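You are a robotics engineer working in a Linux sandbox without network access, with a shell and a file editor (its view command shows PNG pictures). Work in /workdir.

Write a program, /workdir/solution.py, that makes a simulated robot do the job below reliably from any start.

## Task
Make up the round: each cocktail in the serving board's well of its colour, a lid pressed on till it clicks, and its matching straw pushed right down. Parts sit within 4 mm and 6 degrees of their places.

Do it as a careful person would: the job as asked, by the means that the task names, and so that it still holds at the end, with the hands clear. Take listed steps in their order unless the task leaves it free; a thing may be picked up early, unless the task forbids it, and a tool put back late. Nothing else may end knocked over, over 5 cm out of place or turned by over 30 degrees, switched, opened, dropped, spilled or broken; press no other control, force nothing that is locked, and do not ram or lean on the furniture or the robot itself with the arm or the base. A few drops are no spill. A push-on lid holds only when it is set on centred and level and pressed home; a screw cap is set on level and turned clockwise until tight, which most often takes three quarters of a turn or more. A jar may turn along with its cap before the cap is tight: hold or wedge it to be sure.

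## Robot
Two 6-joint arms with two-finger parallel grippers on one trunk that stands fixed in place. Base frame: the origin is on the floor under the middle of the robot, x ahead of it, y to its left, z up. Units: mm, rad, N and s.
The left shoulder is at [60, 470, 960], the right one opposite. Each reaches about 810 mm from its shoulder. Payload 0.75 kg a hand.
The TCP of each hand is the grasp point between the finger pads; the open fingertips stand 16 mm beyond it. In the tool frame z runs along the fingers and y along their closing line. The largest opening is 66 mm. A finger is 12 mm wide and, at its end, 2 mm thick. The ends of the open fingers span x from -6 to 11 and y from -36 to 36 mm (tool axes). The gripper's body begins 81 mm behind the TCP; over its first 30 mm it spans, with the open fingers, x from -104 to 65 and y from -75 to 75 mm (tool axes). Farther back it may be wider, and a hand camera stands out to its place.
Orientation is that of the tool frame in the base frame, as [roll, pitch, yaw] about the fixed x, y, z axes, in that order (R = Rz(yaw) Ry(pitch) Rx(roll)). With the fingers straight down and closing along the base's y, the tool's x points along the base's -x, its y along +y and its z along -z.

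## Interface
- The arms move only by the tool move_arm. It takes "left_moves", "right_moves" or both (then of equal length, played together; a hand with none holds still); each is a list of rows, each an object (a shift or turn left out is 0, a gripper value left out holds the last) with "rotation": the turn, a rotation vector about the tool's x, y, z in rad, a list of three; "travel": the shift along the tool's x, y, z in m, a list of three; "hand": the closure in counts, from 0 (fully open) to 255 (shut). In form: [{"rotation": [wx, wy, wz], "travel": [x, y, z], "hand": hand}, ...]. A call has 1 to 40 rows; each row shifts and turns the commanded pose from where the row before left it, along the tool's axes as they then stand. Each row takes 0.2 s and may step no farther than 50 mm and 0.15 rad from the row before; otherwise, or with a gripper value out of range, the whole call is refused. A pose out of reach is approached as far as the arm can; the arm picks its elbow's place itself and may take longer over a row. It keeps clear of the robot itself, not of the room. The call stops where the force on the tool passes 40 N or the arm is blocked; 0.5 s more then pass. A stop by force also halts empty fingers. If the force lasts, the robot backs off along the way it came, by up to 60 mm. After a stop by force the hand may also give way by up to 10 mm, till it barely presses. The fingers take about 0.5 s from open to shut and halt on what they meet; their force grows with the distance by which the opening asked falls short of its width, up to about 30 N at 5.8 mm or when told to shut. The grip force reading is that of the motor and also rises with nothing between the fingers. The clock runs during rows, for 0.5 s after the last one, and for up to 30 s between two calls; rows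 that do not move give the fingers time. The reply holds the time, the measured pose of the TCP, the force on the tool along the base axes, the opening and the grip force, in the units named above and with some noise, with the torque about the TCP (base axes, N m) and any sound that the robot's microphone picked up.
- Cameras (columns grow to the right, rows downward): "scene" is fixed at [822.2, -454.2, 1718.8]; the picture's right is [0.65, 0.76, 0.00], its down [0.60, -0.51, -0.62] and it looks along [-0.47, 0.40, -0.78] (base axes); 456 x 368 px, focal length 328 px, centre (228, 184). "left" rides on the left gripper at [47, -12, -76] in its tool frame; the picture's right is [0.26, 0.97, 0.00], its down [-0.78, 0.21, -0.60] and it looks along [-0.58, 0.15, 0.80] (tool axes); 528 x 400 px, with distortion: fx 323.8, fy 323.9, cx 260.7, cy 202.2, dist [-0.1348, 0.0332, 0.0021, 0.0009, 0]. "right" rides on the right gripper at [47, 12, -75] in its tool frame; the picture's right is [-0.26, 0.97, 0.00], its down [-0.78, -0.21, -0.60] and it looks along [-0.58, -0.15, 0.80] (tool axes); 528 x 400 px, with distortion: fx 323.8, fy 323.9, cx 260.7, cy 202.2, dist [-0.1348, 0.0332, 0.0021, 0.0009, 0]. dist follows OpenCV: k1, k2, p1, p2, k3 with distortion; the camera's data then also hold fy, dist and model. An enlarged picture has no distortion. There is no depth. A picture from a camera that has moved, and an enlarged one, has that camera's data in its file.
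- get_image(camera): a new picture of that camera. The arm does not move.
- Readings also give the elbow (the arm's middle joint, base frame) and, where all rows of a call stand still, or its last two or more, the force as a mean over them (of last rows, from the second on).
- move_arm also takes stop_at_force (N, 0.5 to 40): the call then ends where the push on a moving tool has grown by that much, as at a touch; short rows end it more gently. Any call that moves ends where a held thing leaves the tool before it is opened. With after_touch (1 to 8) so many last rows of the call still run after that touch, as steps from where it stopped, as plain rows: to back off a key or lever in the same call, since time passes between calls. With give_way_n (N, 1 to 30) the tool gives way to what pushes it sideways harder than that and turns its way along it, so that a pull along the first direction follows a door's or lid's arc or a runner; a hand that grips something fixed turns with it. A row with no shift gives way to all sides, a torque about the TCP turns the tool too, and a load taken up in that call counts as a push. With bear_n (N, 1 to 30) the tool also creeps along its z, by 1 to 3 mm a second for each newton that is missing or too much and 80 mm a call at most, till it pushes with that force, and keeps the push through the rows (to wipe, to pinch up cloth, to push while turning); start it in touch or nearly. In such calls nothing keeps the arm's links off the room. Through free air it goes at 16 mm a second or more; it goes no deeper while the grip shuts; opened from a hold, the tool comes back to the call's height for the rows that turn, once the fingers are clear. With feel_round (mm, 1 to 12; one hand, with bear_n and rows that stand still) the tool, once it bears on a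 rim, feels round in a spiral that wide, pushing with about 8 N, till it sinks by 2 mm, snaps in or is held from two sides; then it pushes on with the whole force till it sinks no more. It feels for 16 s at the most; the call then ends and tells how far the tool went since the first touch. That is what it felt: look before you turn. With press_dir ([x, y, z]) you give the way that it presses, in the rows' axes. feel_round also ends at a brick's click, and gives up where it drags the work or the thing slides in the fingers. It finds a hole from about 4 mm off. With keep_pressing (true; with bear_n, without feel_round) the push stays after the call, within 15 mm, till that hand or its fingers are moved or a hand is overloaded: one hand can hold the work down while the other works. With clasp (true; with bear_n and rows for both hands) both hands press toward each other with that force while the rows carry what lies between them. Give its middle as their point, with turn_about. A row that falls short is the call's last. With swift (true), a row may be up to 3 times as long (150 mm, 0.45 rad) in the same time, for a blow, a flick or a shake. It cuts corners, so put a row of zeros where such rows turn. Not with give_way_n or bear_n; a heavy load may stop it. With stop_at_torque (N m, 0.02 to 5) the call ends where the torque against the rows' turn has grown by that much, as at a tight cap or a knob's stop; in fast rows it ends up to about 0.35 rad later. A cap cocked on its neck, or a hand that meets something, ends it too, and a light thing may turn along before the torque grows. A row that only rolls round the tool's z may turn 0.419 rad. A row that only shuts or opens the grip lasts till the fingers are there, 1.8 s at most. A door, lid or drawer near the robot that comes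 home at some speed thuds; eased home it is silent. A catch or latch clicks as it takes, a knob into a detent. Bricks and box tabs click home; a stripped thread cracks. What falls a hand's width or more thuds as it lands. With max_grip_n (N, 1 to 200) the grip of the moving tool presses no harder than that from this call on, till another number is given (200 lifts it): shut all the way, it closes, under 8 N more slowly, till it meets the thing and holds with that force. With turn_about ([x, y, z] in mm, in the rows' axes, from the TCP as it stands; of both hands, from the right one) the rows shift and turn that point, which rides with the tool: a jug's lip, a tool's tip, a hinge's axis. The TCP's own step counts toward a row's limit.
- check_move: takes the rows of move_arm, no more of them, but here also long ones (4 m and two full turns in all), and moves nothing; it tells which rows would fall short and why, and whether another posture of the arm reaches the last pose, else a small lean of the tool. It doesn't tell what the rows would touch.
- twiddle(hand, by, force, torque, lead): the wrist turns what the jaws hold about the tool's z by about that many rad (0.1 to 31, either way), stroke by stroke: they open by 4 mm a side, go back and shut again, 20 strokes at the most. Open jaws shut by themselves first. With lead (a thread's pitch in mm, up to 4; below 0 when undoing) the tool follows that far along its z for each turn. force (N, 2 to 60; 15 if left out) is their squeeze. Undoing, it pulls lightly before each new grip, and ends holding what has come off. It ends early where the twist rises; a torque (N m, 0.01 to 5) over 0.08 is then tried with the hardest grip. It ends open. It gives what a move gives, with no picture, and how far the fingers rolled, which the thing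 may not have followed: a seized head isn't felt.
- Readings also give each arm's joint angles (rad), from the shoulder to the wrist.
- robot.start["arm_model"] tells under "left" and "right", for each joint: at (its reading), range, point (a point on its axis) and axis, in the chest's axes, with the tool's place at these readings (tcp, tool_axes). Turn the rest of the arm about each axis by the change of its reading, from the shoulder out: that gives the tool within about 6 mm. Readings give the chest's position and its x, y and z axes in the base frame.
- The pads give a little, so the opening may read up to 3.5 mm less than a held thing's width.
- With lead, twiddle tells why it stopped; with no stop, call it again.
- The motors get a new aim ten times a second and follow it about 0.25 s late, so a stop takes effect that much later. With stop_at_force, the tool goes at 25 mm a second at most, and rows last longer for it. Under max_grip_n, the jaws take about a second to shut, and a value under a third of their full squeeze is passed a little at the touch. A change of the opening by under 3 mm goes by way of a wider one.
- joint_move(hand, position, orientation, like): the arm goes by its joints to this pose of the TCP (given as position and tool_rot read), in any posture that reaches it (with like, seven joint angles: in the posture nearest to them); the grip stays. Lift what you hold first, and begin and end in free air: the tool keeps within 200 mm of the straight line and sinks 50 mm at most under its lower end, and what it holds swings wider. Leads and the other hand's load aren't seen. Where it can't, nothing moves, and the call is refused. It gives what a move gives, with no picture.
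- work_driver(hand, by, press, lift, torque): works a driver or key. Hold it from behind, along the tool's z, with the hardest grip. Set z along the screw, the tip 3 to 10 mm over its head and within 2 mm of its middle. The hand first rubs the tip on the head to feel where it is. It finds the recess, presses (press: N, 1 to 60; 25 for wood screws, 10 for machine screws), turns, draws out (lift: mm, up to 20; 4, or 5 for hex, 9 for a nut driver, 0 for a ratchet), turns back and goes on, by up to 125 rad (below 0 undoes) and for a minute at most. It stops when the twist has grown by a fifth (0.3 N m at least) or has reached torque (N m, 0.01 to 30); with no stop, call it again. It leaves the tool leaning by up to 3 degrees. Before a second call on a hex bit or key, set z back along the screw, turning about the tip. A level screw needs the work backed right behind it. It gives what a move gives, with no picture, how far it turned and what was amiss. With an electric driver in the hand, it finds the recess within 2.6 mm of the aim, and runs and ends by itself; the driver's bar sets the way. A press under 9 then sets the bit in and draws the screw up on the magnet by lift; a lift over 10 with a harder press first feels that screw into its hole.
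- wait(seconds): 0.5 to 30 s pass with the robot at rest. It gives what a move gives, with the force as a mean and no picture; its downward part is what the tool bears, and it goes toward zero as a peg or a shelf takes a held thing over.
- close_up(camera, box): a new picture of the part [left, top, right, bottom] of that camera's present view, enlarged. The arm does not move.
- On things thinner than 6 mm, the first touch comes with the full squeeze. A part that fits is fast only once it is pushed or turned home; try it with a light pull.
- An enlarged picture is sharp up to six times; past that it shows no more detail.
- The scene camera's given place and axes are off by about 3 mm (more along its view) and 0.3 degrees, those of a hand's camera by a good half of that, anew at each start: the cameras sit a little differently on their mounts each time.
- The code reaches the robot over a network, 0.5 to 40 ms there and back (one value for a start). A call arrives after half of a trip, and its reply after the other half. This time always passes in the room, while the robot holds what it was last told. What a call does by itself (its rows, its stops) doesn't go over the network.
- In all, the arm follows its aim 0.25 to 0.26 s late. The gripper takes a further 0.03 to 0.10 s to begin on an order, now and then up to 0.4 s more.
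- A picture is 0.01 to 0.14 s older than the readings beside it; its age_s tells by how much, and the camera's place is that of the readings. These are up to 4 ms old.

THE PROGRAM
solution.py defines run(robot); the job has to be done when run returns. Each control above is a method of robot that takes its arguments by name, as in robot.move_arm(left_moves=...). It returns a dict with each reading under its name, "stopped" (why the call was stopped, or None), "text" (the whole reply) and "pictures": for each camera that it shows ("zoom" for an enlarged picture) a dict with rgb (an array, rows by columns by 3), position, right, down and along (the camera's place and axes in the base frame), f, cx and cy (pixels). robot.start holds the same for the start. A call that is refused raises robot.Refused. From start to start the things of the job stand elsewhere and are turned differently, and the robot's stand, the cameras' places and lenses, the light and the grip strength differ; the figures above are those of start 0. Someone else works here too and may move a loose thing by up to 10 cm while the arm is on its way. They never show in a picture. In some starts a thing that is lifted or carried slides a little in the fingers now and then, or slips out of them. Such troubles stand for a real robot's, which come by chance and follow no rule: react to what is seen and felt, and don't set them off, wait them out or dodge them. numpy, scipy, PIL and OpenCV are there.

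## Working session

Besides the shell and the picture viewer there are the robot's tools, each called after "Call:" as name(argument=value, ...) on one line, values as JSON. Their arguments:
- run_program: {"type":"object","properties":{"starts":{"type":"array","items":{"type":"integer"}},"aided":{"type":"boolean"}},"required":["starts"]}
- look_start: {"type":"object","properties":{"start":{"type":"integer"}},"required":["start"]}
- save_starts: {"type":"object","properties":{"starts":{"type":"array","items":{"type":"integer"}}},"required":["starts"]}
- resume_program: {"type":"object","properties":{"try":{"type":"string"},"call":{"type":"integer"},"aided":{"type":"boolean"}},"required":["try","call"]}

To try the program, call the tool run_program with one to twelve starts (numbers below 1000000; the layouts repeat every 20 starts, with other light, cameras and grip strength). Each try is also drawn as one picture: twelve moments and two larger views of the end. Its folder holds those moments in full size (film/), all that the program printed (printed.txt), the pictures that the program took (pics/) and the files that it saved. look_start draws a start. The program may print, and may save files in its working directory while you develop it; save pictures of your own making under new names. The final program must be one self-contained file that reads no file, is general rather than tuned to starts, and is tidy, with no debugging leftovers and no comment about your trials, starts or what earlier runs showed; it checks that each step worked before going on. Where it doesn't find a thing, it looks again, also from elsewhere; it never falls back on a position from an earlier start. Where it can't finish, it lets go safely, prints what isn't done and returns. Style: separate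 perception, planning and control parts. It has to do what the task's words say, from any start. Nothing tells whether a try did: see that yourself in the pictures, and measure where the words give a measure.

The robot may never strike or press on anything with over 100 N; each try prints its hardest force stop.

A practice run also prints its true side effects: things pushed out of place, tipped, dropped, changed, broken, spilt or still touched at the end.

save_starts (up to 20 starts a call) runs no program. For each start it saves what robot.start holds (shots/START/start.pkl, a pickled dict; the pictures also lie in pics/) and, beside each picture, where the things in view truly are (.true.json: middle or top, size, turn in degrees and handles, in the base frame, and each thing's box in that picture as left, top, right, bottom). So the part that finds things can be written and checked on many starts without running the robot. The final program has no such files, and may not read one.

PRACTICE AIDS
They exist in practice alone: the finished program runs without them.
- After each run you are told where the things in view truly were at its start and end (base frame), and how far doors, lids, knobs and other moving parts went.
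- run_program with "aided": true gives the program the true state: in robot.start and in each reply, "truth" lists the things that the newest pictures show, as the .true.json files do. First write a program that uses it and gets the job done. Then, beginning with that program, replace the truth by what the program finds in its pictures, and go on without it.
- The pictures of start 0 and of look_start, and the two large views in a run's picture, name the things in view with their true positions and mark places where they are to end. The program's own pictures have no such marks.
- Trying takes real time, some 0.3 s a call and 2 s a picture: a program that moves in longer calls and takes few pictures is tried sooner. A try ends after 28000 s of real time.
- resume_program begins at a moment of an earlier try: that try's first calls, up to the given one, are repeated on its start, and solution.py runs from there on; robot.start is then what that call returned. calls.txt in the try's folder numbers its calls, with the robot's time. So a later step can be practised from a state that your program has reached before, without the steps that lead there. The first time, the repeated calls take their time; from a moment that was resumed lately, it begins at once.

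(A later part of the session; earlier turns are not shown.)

```bash
cd /workdir; ls -la . src dev runs; cat src/a_head.py
```

```text
.:
total 44
drwxr-xr-x  9 agent agent 4096 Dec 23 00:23 .
drwxr-xr-x 22 root  root  4096 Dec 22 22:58 ..
drwxr-xr-x  2 agent agent 4096 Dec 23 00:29 dev
drwxr-xr-x  2 agent agent 4096 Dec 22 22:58 pics
drwxr-xr-x  8 agent agent 4096 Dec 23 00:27 runs
drwxr-xr-x 22 agent agent 4096 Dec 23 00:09 shots
-rw-r--r--  1 agent agent 5347 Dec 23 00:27 solution.py
drwxr-xr-x  2 agent agent 4096 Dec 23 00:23 src
drwxr-xr-x  3 agent agent 4096 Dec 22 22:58 start0
drwxr-xr-x  2 agent agent 4096 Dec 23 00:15 view

dev:
total 128
drwxr-xr-x 2 agent agent  4096 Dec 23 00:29 .
drwxr-xr-x 9 agent agent  4096 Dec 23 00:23 ..
-rwxr-xr-x 1 agent agent    57 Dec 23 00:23 build.sh
-rw-r--r-- 1 agent agent   942 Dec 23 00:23 cal.py
-rw-r--r-- 1 agent agent 26004 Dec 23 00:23 cal0.pkl
-rw-r--r-- 1 agent agent  1669 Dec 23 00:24 cal2.py
-rw-r--r-- 1 agent agent  2477 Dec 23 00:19 explib.py
-rw-r--r-- 1 agent agent  1778 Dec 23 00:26 fing.py
-rw-r--r-- 1 agent agent   591 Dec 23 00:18 j.py
-rw-r--r-- 1 agent agent   778 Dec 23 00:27 j2.py
-rw-r--r-- 1 agent agent   368 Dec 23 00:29 j3.py
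-rw-r--r-- 1 agent agent  1287 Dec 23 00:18 kin.py
-rw-r--r-- 1 agent agent   892 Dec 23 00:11 m.py
-rw-r--r-- 1 agent agent   424 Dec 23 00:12 mont.py
-rw-r--r-- 1 agent agent  1059 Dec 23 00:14 reach.py
-rw-r--r-- 1 agent agent  1063 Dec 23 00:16 rect.py
-rw-r--r-- 1 agent agent  4287 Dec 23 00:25 shape.py
-rw-r--r-- 1 agent agent 25497 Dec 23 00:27 sol.py
-rw-r--r-- 1 agent agent  1684 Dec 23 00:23 util.py

runs:
total 32
drwxr-xr-x 8 agent agent 4096 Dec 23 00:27 .
drwxr-xr-x 9 agent agent 4096 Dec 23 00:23 ..
drwxr-xr-x 3 agent agent 4096 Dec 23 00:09 002_start1
drwxr-xr-x 4 agent agent 4096 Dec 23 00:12 003_start4
drwxr-xr-x 4 agent agent 4096 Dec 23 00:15 004_start5
drwxr-xr-x 4 agent agent 4096 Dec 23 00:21 005_start0
drwxr-xr-x 4 agent agent 4096 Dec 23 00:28 006_start0
drwxr-xr-x 4 agent agent 4096 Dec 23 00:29 006_start3

src:
total 36
drwxr-xr-x 2 agent agent  4096 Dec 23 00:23 .
drwxr-xr-x 9 agent agent  4096 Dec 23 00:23 ..
-rw-r--r-- 1 agent agent  3419 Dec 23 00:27 a_head.py
-rw-r--r-- 1 agent agent 22078 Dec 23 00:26 b_vision.py
"""Make up a round of cocktails: cups into their wells, lids pressed on, straws pushed down.

The file has four parts: geometry, perception, planning and control; the job at the end
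ties them together. Lengths are in mm, angles in rad, all in the base frame.
"""
import math

import cv2
import numpy as np
from scipy.spatial.transform import Rotation

# ======================================================================================
# Geometry
# ======================================================================================

UP = np.array([0.0, 0.0, 1.0])
DEG = math.pi / 180
SIDES = ("left", "right")

TABLE_Z = 850.0
BOARD_SIZE = (344.0, 100.0, 28.0)
WELL_PITCH, WELL_OFFSET, WELL_RADIUS, WELL_FLOOR = 86.1, 11.2, 25.5, 6.0
LABEL_SIZE, LABEL_OFFSET, LABEL_RISE = (64.3, 22.3), -33.8, 0.6
CUP_HEIGHT, CUP_RIM_RADIUS, CUP_FOOT_RADIUS = 78.0, 30.4, 22.5
DRINK_FLOOR, DRINK_LEVEL, DRINK_RADII = 2.5, 58.5, (21.3, 26.8)
LID_RADIUS, LID_SKIRT, LID_HEIGHT, SPOUT_RADIUS, SPOUT_MOUTH = 34.0, 9.1, 24.3, 9.15, 6.4
STRAW_LENGTH, STRAW_RADIUS = 140.0, 4.0
STAND_SIZE, STAND_PITCH, STAND_FLOOR = (144.0, 44.0, 40.0), 34.0, 6.0

FULL_GAP = 66.0
# Corners of the open finger on the tool's +y side, from its back over the tip to its front.
FINGER_CORNERS = ((14.7, 46.1, -14.0), (8.15, 33.4, 17.2), (-1.75, 33.0, 16.0), (-17.45, 37.15, -30.0))


def unit(v):
    v = np.asarray(v, float)
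    return v / np.maximum(np.linalg.norm(v, axis=-1, keepdims=True), 1e-12)


def norm(v):
    return float(np.linalg.norm(v))


def rotation(vector):
    return cv2.Rodrigues(np.asarray(vector, float))[0]


def rotation_vector(matrix):
    return Rotation.from_matrix(matrix).as_rotvec()


def turn_between(a, b):
    """The rotation vector of the shortest turn that takes direction a to direction b."""
    cross = np.cross(unit(a), unit(b))
    return unit(cross) * math.atan2(norm(cross), float(unit(a) @ unit(b)))


def heading(angle):
    return np.array([math.cos(angle), math.sin(angle), 0.0])


def bearing(v):
    return math.atan2(v[1], v[0])


def flat(v):
    return np.asarray(v, float) * [1, 1, 0]


class Pose:
    """A rigid placement: where a frame's origin is and how its axes lie."""

    def __init__(self, pos, rot=None):
        self.pos = np.array(pos, float)
        self.rot = np.eye(3) if rot is None else np.array(rot, float)

    def __matmul__(self, other):
        return Pose(self.apply(other.pos), self.rot @ other.rot)

    def apply(self, points):
        return np.asarray(points, float) @ self.rot.T + self.pos

    def local(self, points):
        return (np.asarray(points, float) - self.pos) @ self.rot

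    def inverse(self):
        return Pose(-self.rot.T @ self.pos, self.rot.T)

    def moved(self, shift=(0, 0, 0), turn=(0, 0, 0), about=None):
        """This pose turned about a point (its own origin by default), then shifted."""
        about = self.pos if about is None else np.asarray(about, float)
        spin = rotation(turn)
        return Pose(about + spin @ (self.pos - about) + shift, spin @ self.rot)

    def step_to(self, other):
        """The shift and the turn, as six numbers, that take this pose to the other."""
        return np.r_[other.pos - self.pos, rotation_vector(other.rot @ self.rot.T)]

    @property
    def axis(self):
        return self.rot[:, 2]

    @property
    def lean(self):
        return math.acos(min(1.0, max(-1.0, self.rot[2, 2])))
```

```bash
cd /workdir; cat src/b_vision.py
```

```text
# ======================================================================================
# Perception: pictures, shapes and the fitting of one to the other
# ======================================================================================

# Lab chroma (a, b) of the four drinks, their labels and straws, and of the wood.
CHROMA = {"purple": (30.0, -36.0), "red": (42.0, 20.0), "yellow": (4.0, 48.0), "teal": (-28.0, -2.0)}
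WOOD = (10.0, 24.0)
COLOURS = tuple(CHROMA)


class Mount:
    """Anything whose pose a fit may adjust; turns are taken about its pivot."""

    def __init__(self, pose, pivot=(0, 0, 0)):
        self.pose = pose
        self.pivot = np.array(pivot, float)

    @property
    def middle(self):
        return self.pose.apply(self.pivot)


class View:
    """A picture whose camera rides on a mount (a hand, or the scene camera's bracket)."""

    def __init__(self, picture, mount, read_pose):
        axes = np.column_stack([picture[k] for k in ("right", "down", "along")])
        camera = Pose(picture["position"], Rotation.from_matrix(axes).as_matrix())
        self.mount = mount
        self.offset = read_pose.inverse() @ camera
        self.focal = np.array([picture["f"], picture.get("fy", picture["f"])], float)
        self.centre = np.array([picture["cx"], picture["cy"]], float)
        self.dist = picture.get("dist")
        self.rgb = np.ascontiguousarray(picture["rgb"])
        self.size = np.array(self.rgb.shape[1::-1], float)
        self.lab = cv2.cvtColor(self.rgb.astype(np.float32) / 255, cv2.COLOR_RGB2LAB)
        self._slopes = {}
        self._tints = {}

    @property
    def camera(self):
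        return self.mount.pose @ self.offset

    def project(self, points):
        """Pixels of base-frame points; those behind or far beside the camera land far outside."""
        local = self.camera.local(points)
        plane = local[..., :2] / np.maximum(local[..., 2:], 1e-3)
        wild = (np.abs(plane).max(-1) > 1.6) | (local[..., 2] < 15)
        plane = np.where(wild[..., None], 1.6, plane)
        if self.dist is not None:
            k1, k2, p1, p2, k3 = self.dist
            x, y = plane[..., 0], plane[..., 1]
            r2 = x * x + y * y
            gain = 1 + r2 * (k1 + r2 * (k2 + r2 * k3))
            plane = np.stack([x * gain + 2 * p1 * x * y + p2 * (r2 + 2 * x * x),
                              y * gain + p1 * (r2 + 2 * y * y) + 2 * p2 * x * y], -1)
        return np.where(wild[..., None], -1e4, plane * self.focal + self.centre)

    def shows(self, pixels, margin=2.0):
        return np.all((pixels > margin) & (pixels < self.size - margin), -1)

    def scale(self, point):
        """Pixels per millimetre at a point."""
        return self.focal[0] / np.maximum(self.camera.local(point)[..., 2], 15.0)

    def sample(self, image, pixels):
        """Bilinear samples of an image of this view, for pixels of shape (n, m, 2)."""
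        return cv2.remap(image, (pixels - 0.5).astype(np.float32), None, cv2.INTER_LINEAR,
                         borderMode=cv2.BORDER_CONSTANT)

    def slopes(self, blur):
        """The picture's Lab gradients across and down, as the height of a sharp step."""
        if blur not in self._slopes:
            soft = cv2.GaussianBlur(self.lab, (0, 0), blur)
            gain = 2.5 * math.hypot(blur, 0.9) / 8
            self._slopes[blur] = [cv2.Sobel(soft, -1, *d, scale=gain) for d in ((1, 0), (0, 1))]
        return self._slopes[blur]

    def tint(self, colour):
        """How surely each pixel has one of the drinks' colours, or that of wood: 0 to 1."""
        if colour not in self._tints:
            soft = cv2.GaussianBlur(self.lab, (0, 0), 0.7)
            light, chroma = soft[..., 0], soft[..., 1] + 1j * soft[..., 2]
            wanted = complex(*CHROMA.get(colour, WOOD))
            off = np.abs(np.angle(chroma / wanted)) / DEG
            vivid = np.abs(chroma) / (light + 16)
            wide, least = {"purple": (24, 0.30), "red": (24, 0.30), "teal": (45, 0.13),
                           "yellow": (12, 0.33), "wood": (16, 0.24)}[colour]
            sure = np.clip((wide - off) / 6 + 0.5, 0, 1) * np.clip((vivid / least - 1) * 3 + 0.5, 0, 1)
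            self._tints[colour] = (sure * (light > 7)).astype(np.float32)
        return self._tints[colour]


class Edges:
    """Sample points along a shape's edges.

    contrast: the change of Lab colour expected on crossing toward `inward` (zeros: any change);
    band: half the width of a line that has an edge on either side (0: a single edge).
    """

    FIELDS = ("points", "along", "inward", "contrast", "band")

    def __init__(self, points, along, inward, contrast=(0, 0, 0), band=0.0):
        self.points = np.asarray(points, float)
        self.along, self.inward, self.contrast = (
            np.broadcast_to(np.asarray(v, float), self.points.shape) for v in (along, inward, contrast))
        self.band = np.broadcast_to(np.asarray(band, float), len(self.points))

    def __len__(self):
        return len(self.points)

    def pick(self, keep):
        return Edges(*(getattr(self, f)[keep] for f in self.FIELDS))

    def placed(self, pose):
        return Edges(pose.apply(self.points), self.along @ pose.rot.T, self.inward @ pose.rot.T,
                     self.contrast, self.band)

    @classmethod
    def join(cls, parts):
        return cls(*(np.concatenate([getattr(p, f) for p in parts]) for f in cls.FIELDS))


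def toward(chroma, background=(0.0, 0.0)):
    return unit([0.0, chroma[0] - background[0], chroma[1] - background[1]])


def ring(radius, z, count, centre=(0, 0), middle=0.0, spread=math.pi, **look):
    """Edge samples on a level circle, or on its arc within `spread` of the bearing `middle`."""
    angle = middle + spread * ((np.arange(count) + 0.5) * 2 / count - 1)
    out = np.column_stack([np.cos(angle), np.sin(angle), np.zeros(count)])
    return Edges(out * radius + [centre[0], centre[1], z], np.cross(UP, out), -out, **look)


def segment(a, b, count, inward, **look):
    a, b = np.asarray(a, float), np.asarray(b, float)
    share = (np.arange(count)[:, None] + 0.5) / count
    return Edges(a + share * (b - a), unit(b - a), inward, **look)


def rectangle(centre, size, z, spacing, **look):
    corners = [np.array([centre[0] + sx * size[0] / 2, centre[1] + sy * size[1] / 2, z])
               for sx, sy in ((-1, -1), (1, -1), (1, 1), (-1, 1))]
    return Edges.join([segment(a, b, max(2, round(norm(b - a) / spacing)), np.cross(UP, unit(b - a)), **look)
                       for a, b in zip(corners, corners[1:] + corners[:1])])


def flanks(eye, radii, heights, count, **look):
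    """The two outlines that an upright cone shows to an eye."""
    slope = (radii[1] - radii[0]) / (heights[1] - heights[0])
    at_eye = radii[0] + slope * (eye[2] - heights[0])
    swing = math.acos(np.clip(at_eye / max(norm(eye[:2]), 1e-6), -1, 1))
    outs = [heading(bearing(eye) + side * swing) for side in (-1, 1)]
    return Edges.join([segment(out * radii[0] + UP * heights[0], out * radii[1] + UP * heights[1],
                               count, -out, **look) for out in outs])


def cone_hides(points, eye, radii, heights):
    """Which points an upright cone hides from an eye; all in the cone's own frame."""
    ray = eye - points
    climb = np.where(np.abs(ray[:, 2]) < 1e-6, 1e-6, ray[:, 2])
    ends = np.sort((np.array(heights)[:, None] - points[:, 2]) / climb, 0)
    first, last = np.maximum(ends[0], 0), np.minimum(ends[1], 1)
    nearest = -(points[:, :2] * ray[:, :2]).sum(1) / np.maximum((ray[:, :2] ** 2).sum(1), 1e-9)
    hidden = np.zeros(len(points), bool)
    for share in (np.clip(nearest, first, last), first, last):
        at = points + share[:, None] * ray
        hidden |= np.hypot(at[:, 0], at[:, 1]) < np.interp(at[:, 2], heights, radii)
    return hidden & (first < last)


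def box_hides(points, eye, size):
    ray = eye - points
    ray = np.where(np.abs(ray) < 1e-6, 1e-6, ray)
    low = (np.array([-size[0] / 2, -size[1] / 2, 0]) + 0.3 - points) / ray
    high = (np.array([size[0] / 2, size[1] / 2, size[2]]) - 0.3 - points) / ray
    return np.maximum(np.minimum(low, high).max(1), 0) < np.minimum(np.maximum(low, high).min(1), 1)


def balls_hide(points, eye, balls):
    """Which points are hidden by balls, given as rows of x, y, z and radius."""
    ray = eye - points
    to_ball = balls[None, :, :3] - points[:, None]
    share = np.clip(np.einsum("nbk,nk->nb", to_ball, ray) / (ray ** 2).sum(1)[:, None], 0, 1)
    miss = np.linalg.norm(to_ball - share[..., None] * ray[:, None], axis=-1)
    return (miss < balls[:, 3]).any(1)


class Thing(Mount):
    """A thing of the job. Its origin is in the middle of its foot and its z runs up through it."""

    cones = ()
    block = None

    def __init__(self, pose, colour=None):
        super().__init__(pose)
        self.colour = colour

    def __str__(self):
        return " ".join(filter(None, (self.colour, type(self).__name__.lower())))

    def outline(self, eye):
        """The edges that an eye may see; both in the thing's own frame."""
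        raise NotImplementedError

    def hides(self, points, eye, margin):
        points, eye = self.pose.local(points), self.pose.local(eye)
        hidden = box_hides(points, eye, self.block) if self.block else np.zeros(len(points), bool)
        for radii, heights in self.cones:
            hidden |= cone_hides(points, eye, np.add(radii, margin), np.add(heights, (-margin, margin)))
        return hidden


class Board(Thing):
    """The serving board: x runs along its row of wells, the labels lie on its -y side."""

    block = BOARD_SIZE
    SLOTS = (np.arange(4) - 1.5) * WELL_PITCH

    def __init__(self, pose, order):
        super().__init__(pose)
        self.order = tuple(order)
        top = BOARD_SIZE[2]
        parts = [rectangle((0, 0), BOARD_SIZE, top, 12.0, contrast=toward(WOOD))]
        for x, colour in zip(self.SLOTS, self.order):
            parts.append(rectangle((x, LABEL_OFFSET), LABEL_SIZE, top + LABEL_RISE, 6.0,
                                   contrast=toward(CHROMA[colour], WOOD)))
            parts.append(ring(WELL_RADIUS, top, 24, (x, WELL_OFFSET)))
        self.edges = Edges.join(parts)

    def outline(self, eye):
        outer = np.abs(np.abs(self.edges.points[:, :2]) - np.array(BOARD_SIZE[:2]) / 2).min(1) < 0.1
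        facing = ((eye - self.edges.points) * self.edges.inward).sum(1) < 0
        contrast = np.where((outer & facing)[:, None], [1.0, 0, 0], self.edges.contrast)
        return Edges(self.edges.points, self.edges.along, self.edges.inward, contrast)

    def well(self, colour):
        """The middle of a well's floor."""
        return self.pose.apply([self.SLOTS[self.order.index(colour)], WELL_OFFSET, WELL_FLOOR])


class Stand(Thing):
    """The straws' stand: x runs along its row of holes."""

    block = STAND_SIZE
    SLOTS = (np.arange(4) - 1.5) * STAND_PITCH

    def outline(self, eye):
        top = rectangle((0, 0), STAND_SIZE, STAND_SIZE[2], 6.0, contrast=toward(WOOD))
        foot = rectangle((0, 0), STAND_SIZE, 0.0, 6.0, contrast=toward(WOOD))
        facing = ((eye - top.points) * top.inward).sum(1) < 0
        top.contrast = np.where(facing[:, None], 0.0, top.contrast)
        foot.inward = np.broadcast_to(UP, foot.points.shape)
        return Edges.join([top, foot.pick(facing)])


class Cup(Thing):
    cones = (((CUP_FOOT_RADIUS - 1.5, DRINK_RADII[1]), (DRINK_FLOOR, DRINK_LEVEL)),)

    def outline(self, eye):
        look = {"contrast": toward(CHROMA[self.colour])}
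        near = bearing(eye)
        foot = ring(DRINK_RADII[0], DRINK_FLOOR, 12, middle=near, spread=1.1, **look)
        foot.inward = foot.inward + UP
        return Edges.join([
            ring(CUP_RIM_RADIUS - 1, CUP_HEIGHT - 1, 72, band=1.15),
            ring(DRINK_RADII[1], DRINK_LEVEL, 16, middle=near + math.pi, spread=1.3, **look),
            flanks(eye, DRINK_RADII, (DRINK_FLOOR, DRINK_LEVEL), 14, **look), foot])


class Lid(Thing):
    cones = (((LID_RADIUS,) * 2, (0.0, LID_SKIRT)), ((SPOUT_RADIUS,) * 2, (LID_SKIRT, LID_HEIGHT)))

    def outline(self, eye):
        near = bearing(eye)
        return Edges.join([
            ring(LID_RADIUS, LID_SKIRT, 64),
            ring(LID_RADIUS, 0.0, 20, middle=near, spread=1.3),
            flanks(eye, (LID_RADIUS,) * 2, (1.0, LID_SKIRT - 1), 2),
            ring(SPOUT_RADIUS, LID_HEIGHT, 16),
            ring(SPOUT_MOUTH, LID_HEIGHT, 16, contrast=(-1, 0, 0)),
            ring(SPOUT_RADIUS, LID_SKIRT, 8, middle=near, spread=1.3),
            flanks(eye, (SPOUT_RADIUS,) * 2, (LID_SKIRT + 1, LID_HEIGHT - 1), 4)])


class Straw(Thing):
    cones = (((STRAW_RADIUS,) * 2, (0.0, STRAW_LENGTH)),)

    def outline(self, eye):
        look = {"contrast": toward(CHROMA[self.colour])}
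        near = bearing(eye)
        foot = ring(STRAW_RADIUS, 0.0, 7, middle=near + math.pi * (eye[2] < 0), spread=1.0, **look)
        top = ring(STRAW_RADIUS, STRAW_LENGTH, 7, middle=near + math.pi * (eye[2] > STRAW_LENGTH),
                   spread=1.0, **look)
        foot.inward, top.inward = np.broadcast_to(UP, (7, 3)), np.broadcast_to(-UP, (7, 3))
        return Edges.join([flanks(eye, (STRAW_RADIUS,) * 2, (2.0, STRAW_LENGTH - 2), 36, **look), foot, top])


class Fingers(Thing):
    """A hand's open fingers, in its tool frame."""

    def outline(self, eye):
        parts = []
        for flip in ((1, 1, 1), (1, -1, 1)):
            corners = np.multiply(FINGER_CORNERS, flip)
            inward = np.multiply(((-1, 0, 0), (0, 0, -1), (0, 1, 0)), flip)
            parts += [segment(*line, contrast=(-1, 0, 0)) for line in zip(corners, corners[1:], (20, 10, 24), inward)]
        return Edges.join(parts)


class Sight:
    """The edges of one thing that one view should show, and their search in the picture."""

    def __init__(self, view, thing, blockers, balls):
        self.view, self.thing = view, thing
        eye = view.camera.pos
        edges = thing.outline(thing.pose.local(eye)).placed(thing.pose)
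        edges = edges.pick(view.shows(view.project(edges.points), 3))
        hidden = thing.hides(edges.points, eye, -0.5)
        for other in blockers:
            if other is not thing:
                hidden |= other.hides(edges.points, eye, 1.0)
        if len(balls):
            hidden |= balls_hide(edges.points, eye, balls)
        self.edges = edges.pick(~hidden)
        self.pixels = view.project(self.edges.points)
        self.tangent = unit(view.project(self.edges.points + 0.05 * self.edges.along) - self.pixels)
        normal = self.tangent[:, ::-1] * [1, -1]
        inward = view.project(self.edges.points + 0.05 * self.edges.inward) - self.pixels
        self.normal = normal * np.where((normal * inward).sum(1) < 0, -1, 1)[:, None]
        self.band = self.edges.band * view.scale(self.edges.points)

    def strength(self, pixels, blur):
        """How strong an edge of the expected kind there is at pixels (samples, tries, 2)."""
        across, down = self.view.slopes(blur)
        known = self.edges.contrast.any(1)[:, None]

        def step(at):
            gx, gy = self.view.sample(across, at), self.view.sample(down, at)
            change = gx * self.normal[:, None, :1] + gy * self.normal[:, None, 1:]
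            along = gx * self.tangent[:, None, :1] + gy * self.tangent[:, None, 1:]
            weights = np.array([1.0, 0.6, 0.6])
            height = np.where(known, (change * self.edges.contrast[:, None]).sum(-1),
                              np.linalg.norm(change * weights, axis=-1))
            return np.maximum(height - 0.6 * np.linalg.norm(along * weights, axis=-1), 0)

        if not self.band.any():
            return step(pixels)
        apart = np.where(self.band > 0, np.maximum(self.band, 1.1 * blur + 0.3), 0)
        apart = (self.normal * apart[:, None])[:, None]
        return np.sqrt(step(pixels - apart) * step(pixels + apart))

    def measure(self, reach):
        """For each sample, how far along its normal the edge lies, and how clear that edge is."""
        blur = 0.8 if reach < 5 else 1.3
        offsets = np.arange(-reach - 0.5, reach + 0.6, 0.5)
        line = self.pixels[:, None] + offsets[None, :, None] * self.normal[:, None]
        profile = sum(self.strength(line + k * self.tangent[:, None], blur) for k in (-1.2, 0, 1.2)) / 3
        before, at, after = profile[:, :-2], profile[:, 1:-1], profile[:, 2:]
        clarity = np.where((at > before) & (at >= after), at ** 2 / (at ** 2 + 3.0 ** 2), 0)
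        best = (clarity * at ** 0.3 * np.exp(-0.5 * (offsets[1:-1] / (0.6 * reach)) ** 2)).argmax(1)
        index = np.arange(len(best)), best
        bend = np.minimum(before[index] - 2 * at[index] + after[index], -1e-6)
        between = np.clip(0.5 * (before[index] - after[index]) / bend, -1, 1)
        return offsets[1:-1][best] + 0.5 * between, clarity[index]

    def gradient(self, mount):
        """How the samples move along their normals as the thing, or the view's mount, moves."""
        pull = np.column_stack([((self.view.project(self.edges.points + 0.01 * e) - self.pixels)
                                 * self.normal).sum(1) / 0.01 for e in np.eye(3)])
        rows = np.hstack([pull, np.cross(self.edges.points - mount.middle, pull)])
        return rows if mount is self.thing else -rows


def slack(shift=0.0, rise=None, lean=0.0, spin=None):
    """Standard deviations of a pose: level shift, height, lean and turn about the vertical."""
    rise, spin = shift if rise is None else rise, lean if spin is None else spin
    return np.maximum([shift, shift, rise, lean, lean, spin], [1e-3] * 3 + [1e-6] * 3)


class Fit:
    """Adjusts the poses of things and cameras until the things' edges lie on those pictured."""

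    def __init__(self, views, things, free, blockers=(), balls=lambda view: ()):
        self.views, self.things, self.free = list(views), list(things), dict(free)
        self.blockers = self.things + [b for b in blockers if b not in self.things]
        self.balls = balls
        self.prior = {mount: mount.pose for mount in self.free}
        self.spread = {}

    def sights(self, views=None, things=None):
        sights = [Sight(view, thing, self.blockers, self.balls(view))
                  for view in views or self.views for thing in things or self.things]
        return [s for s in sights if len(s.edges)]

    def undo(self):
        for mount, pose in self.prior.items():
            mount.pose = pose

    def refine(self, reaches=(7, 5, 4, 3, 2, 2)):
        mounts = list(self.free)
        stiffness = np.concatenate([self.free[m] for m in mounts]) ** -2.0
        for reach in reaches:
            rows, misses, weights = [np.zeros((0, len(stiffness)))], [np.zeros(0)], [np.zeros(0)]
            for sight in self.sights():
                miss, clarity = sight.measure(reach)
                rows.append(np.hstack([sight.gradient(m) if m in (sight.thing, sight.view.mount)
                                       else np.zeros((len(miss), 6)) for m in mounts]))
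                misses.append(miss)
                weights.append(clarity / (0.7 ** 2 + (0.25 * sight.view.scale(sight.edges.points)) ** 2))
            rows, misses, weights = np.vstack(rows), np.concatenate(misses), np.concatenate(weights)
            drift = np.concatenate([
                np.r_[m.middle - self.prior[m].apply(m.pivot), self.prior[m].step_to(m.pose)[3:]] for m in mounts])
            step = np.zeros(len(stiffness))
            for width in np.array([1.0, 0.5, 0.3, 0.3]) * reach:
                trust = weights / (1 + ((misses - rows @ step) / width) ** 2) ** 2
                normal = (rows.T * trust) @ rows + np.diag(stiffness)
                step = np.linalg.solve(normal, (rows.T * trust) @ misses - stiffness * drift)
            for mount, change in zip(mounts, step.reshape(-1, 6)):
                mount.pose = mount.pose.moved(change[:3], change[3:], mount.middle)
        self.spread = dict(zip(mounts, np.sqrt(np.diag(np.linalg.inv(normal))).reshape(-1, 6)))
        return self

    def match(self, things=None, views=None):
        """The share of the expected edge samples that the pictures bear out, and their number."""
        found = [np.zeros(0)]
        for sight in self.sights(views, things):
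            miss, clarity = sight.measure(3)
            allowed = 1.0 + 0.2 * np.minimum(sight.view.scale(sight.edges.points), 5)
            found.append((np.abs(miss) < allowed) & (clarity > 0.3))
        found = np.concatenate(found)
        return (float(found.mean()) if len(found) else 0.0), len(found)

    def best_shift(self, view, things, radius):
        """The shift in the picture, within a radius, that best lays the things' edges on it."""
        stride = 1.5 if radius <= 24 else 3.0
        line = np.arange(-(radius // stride), radius // stride + 1) * stride
        shifts = np.stack(np.meshgrid(line, line), -1).reshape(-1, 2)
        shifts = shifts[np.linalg.norm(shifts, axis=1) <= radius]
        score, count = np.zeros(len(shifts)), 0
        for sight in self.sights([view], things):
            strength = sight.strength(sight.pixels[:, None] + shifts[None], 1.3 if stride < 2 else 2.0)
            score += (strength / (strength + 5.0)).sum(0)
            count += len(strength)
        score *= 1 - 0.15 * (np.linalg.norm(shifts, axis=1) / radius) ** 2
        return shifts[score.argmax()], score.max() / max(count, 20)

    def aim(self, view, radius, rolls=(0.0,)):
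        """Coarse search: swings the view's mount until the things are roughly in place."""
        start, camera, tries = view.mount.pose, view.camera, []
        for roll in rolls:
            rolled = view.mount.pose = start.moved(turn=camera.axis * roll, about=camera.pos)
            shift, score = self.best_shift(view, None, radius)
            swing = view.camera.rot @ [shift[1], -shift[0], 0] / view.focal[0]
            tries.append((score, rolled.moved(turn=swing, about=camera.pos)))
        view.mount.pose = max(tries, key=lambda t: t[0])[1]
        return self
```

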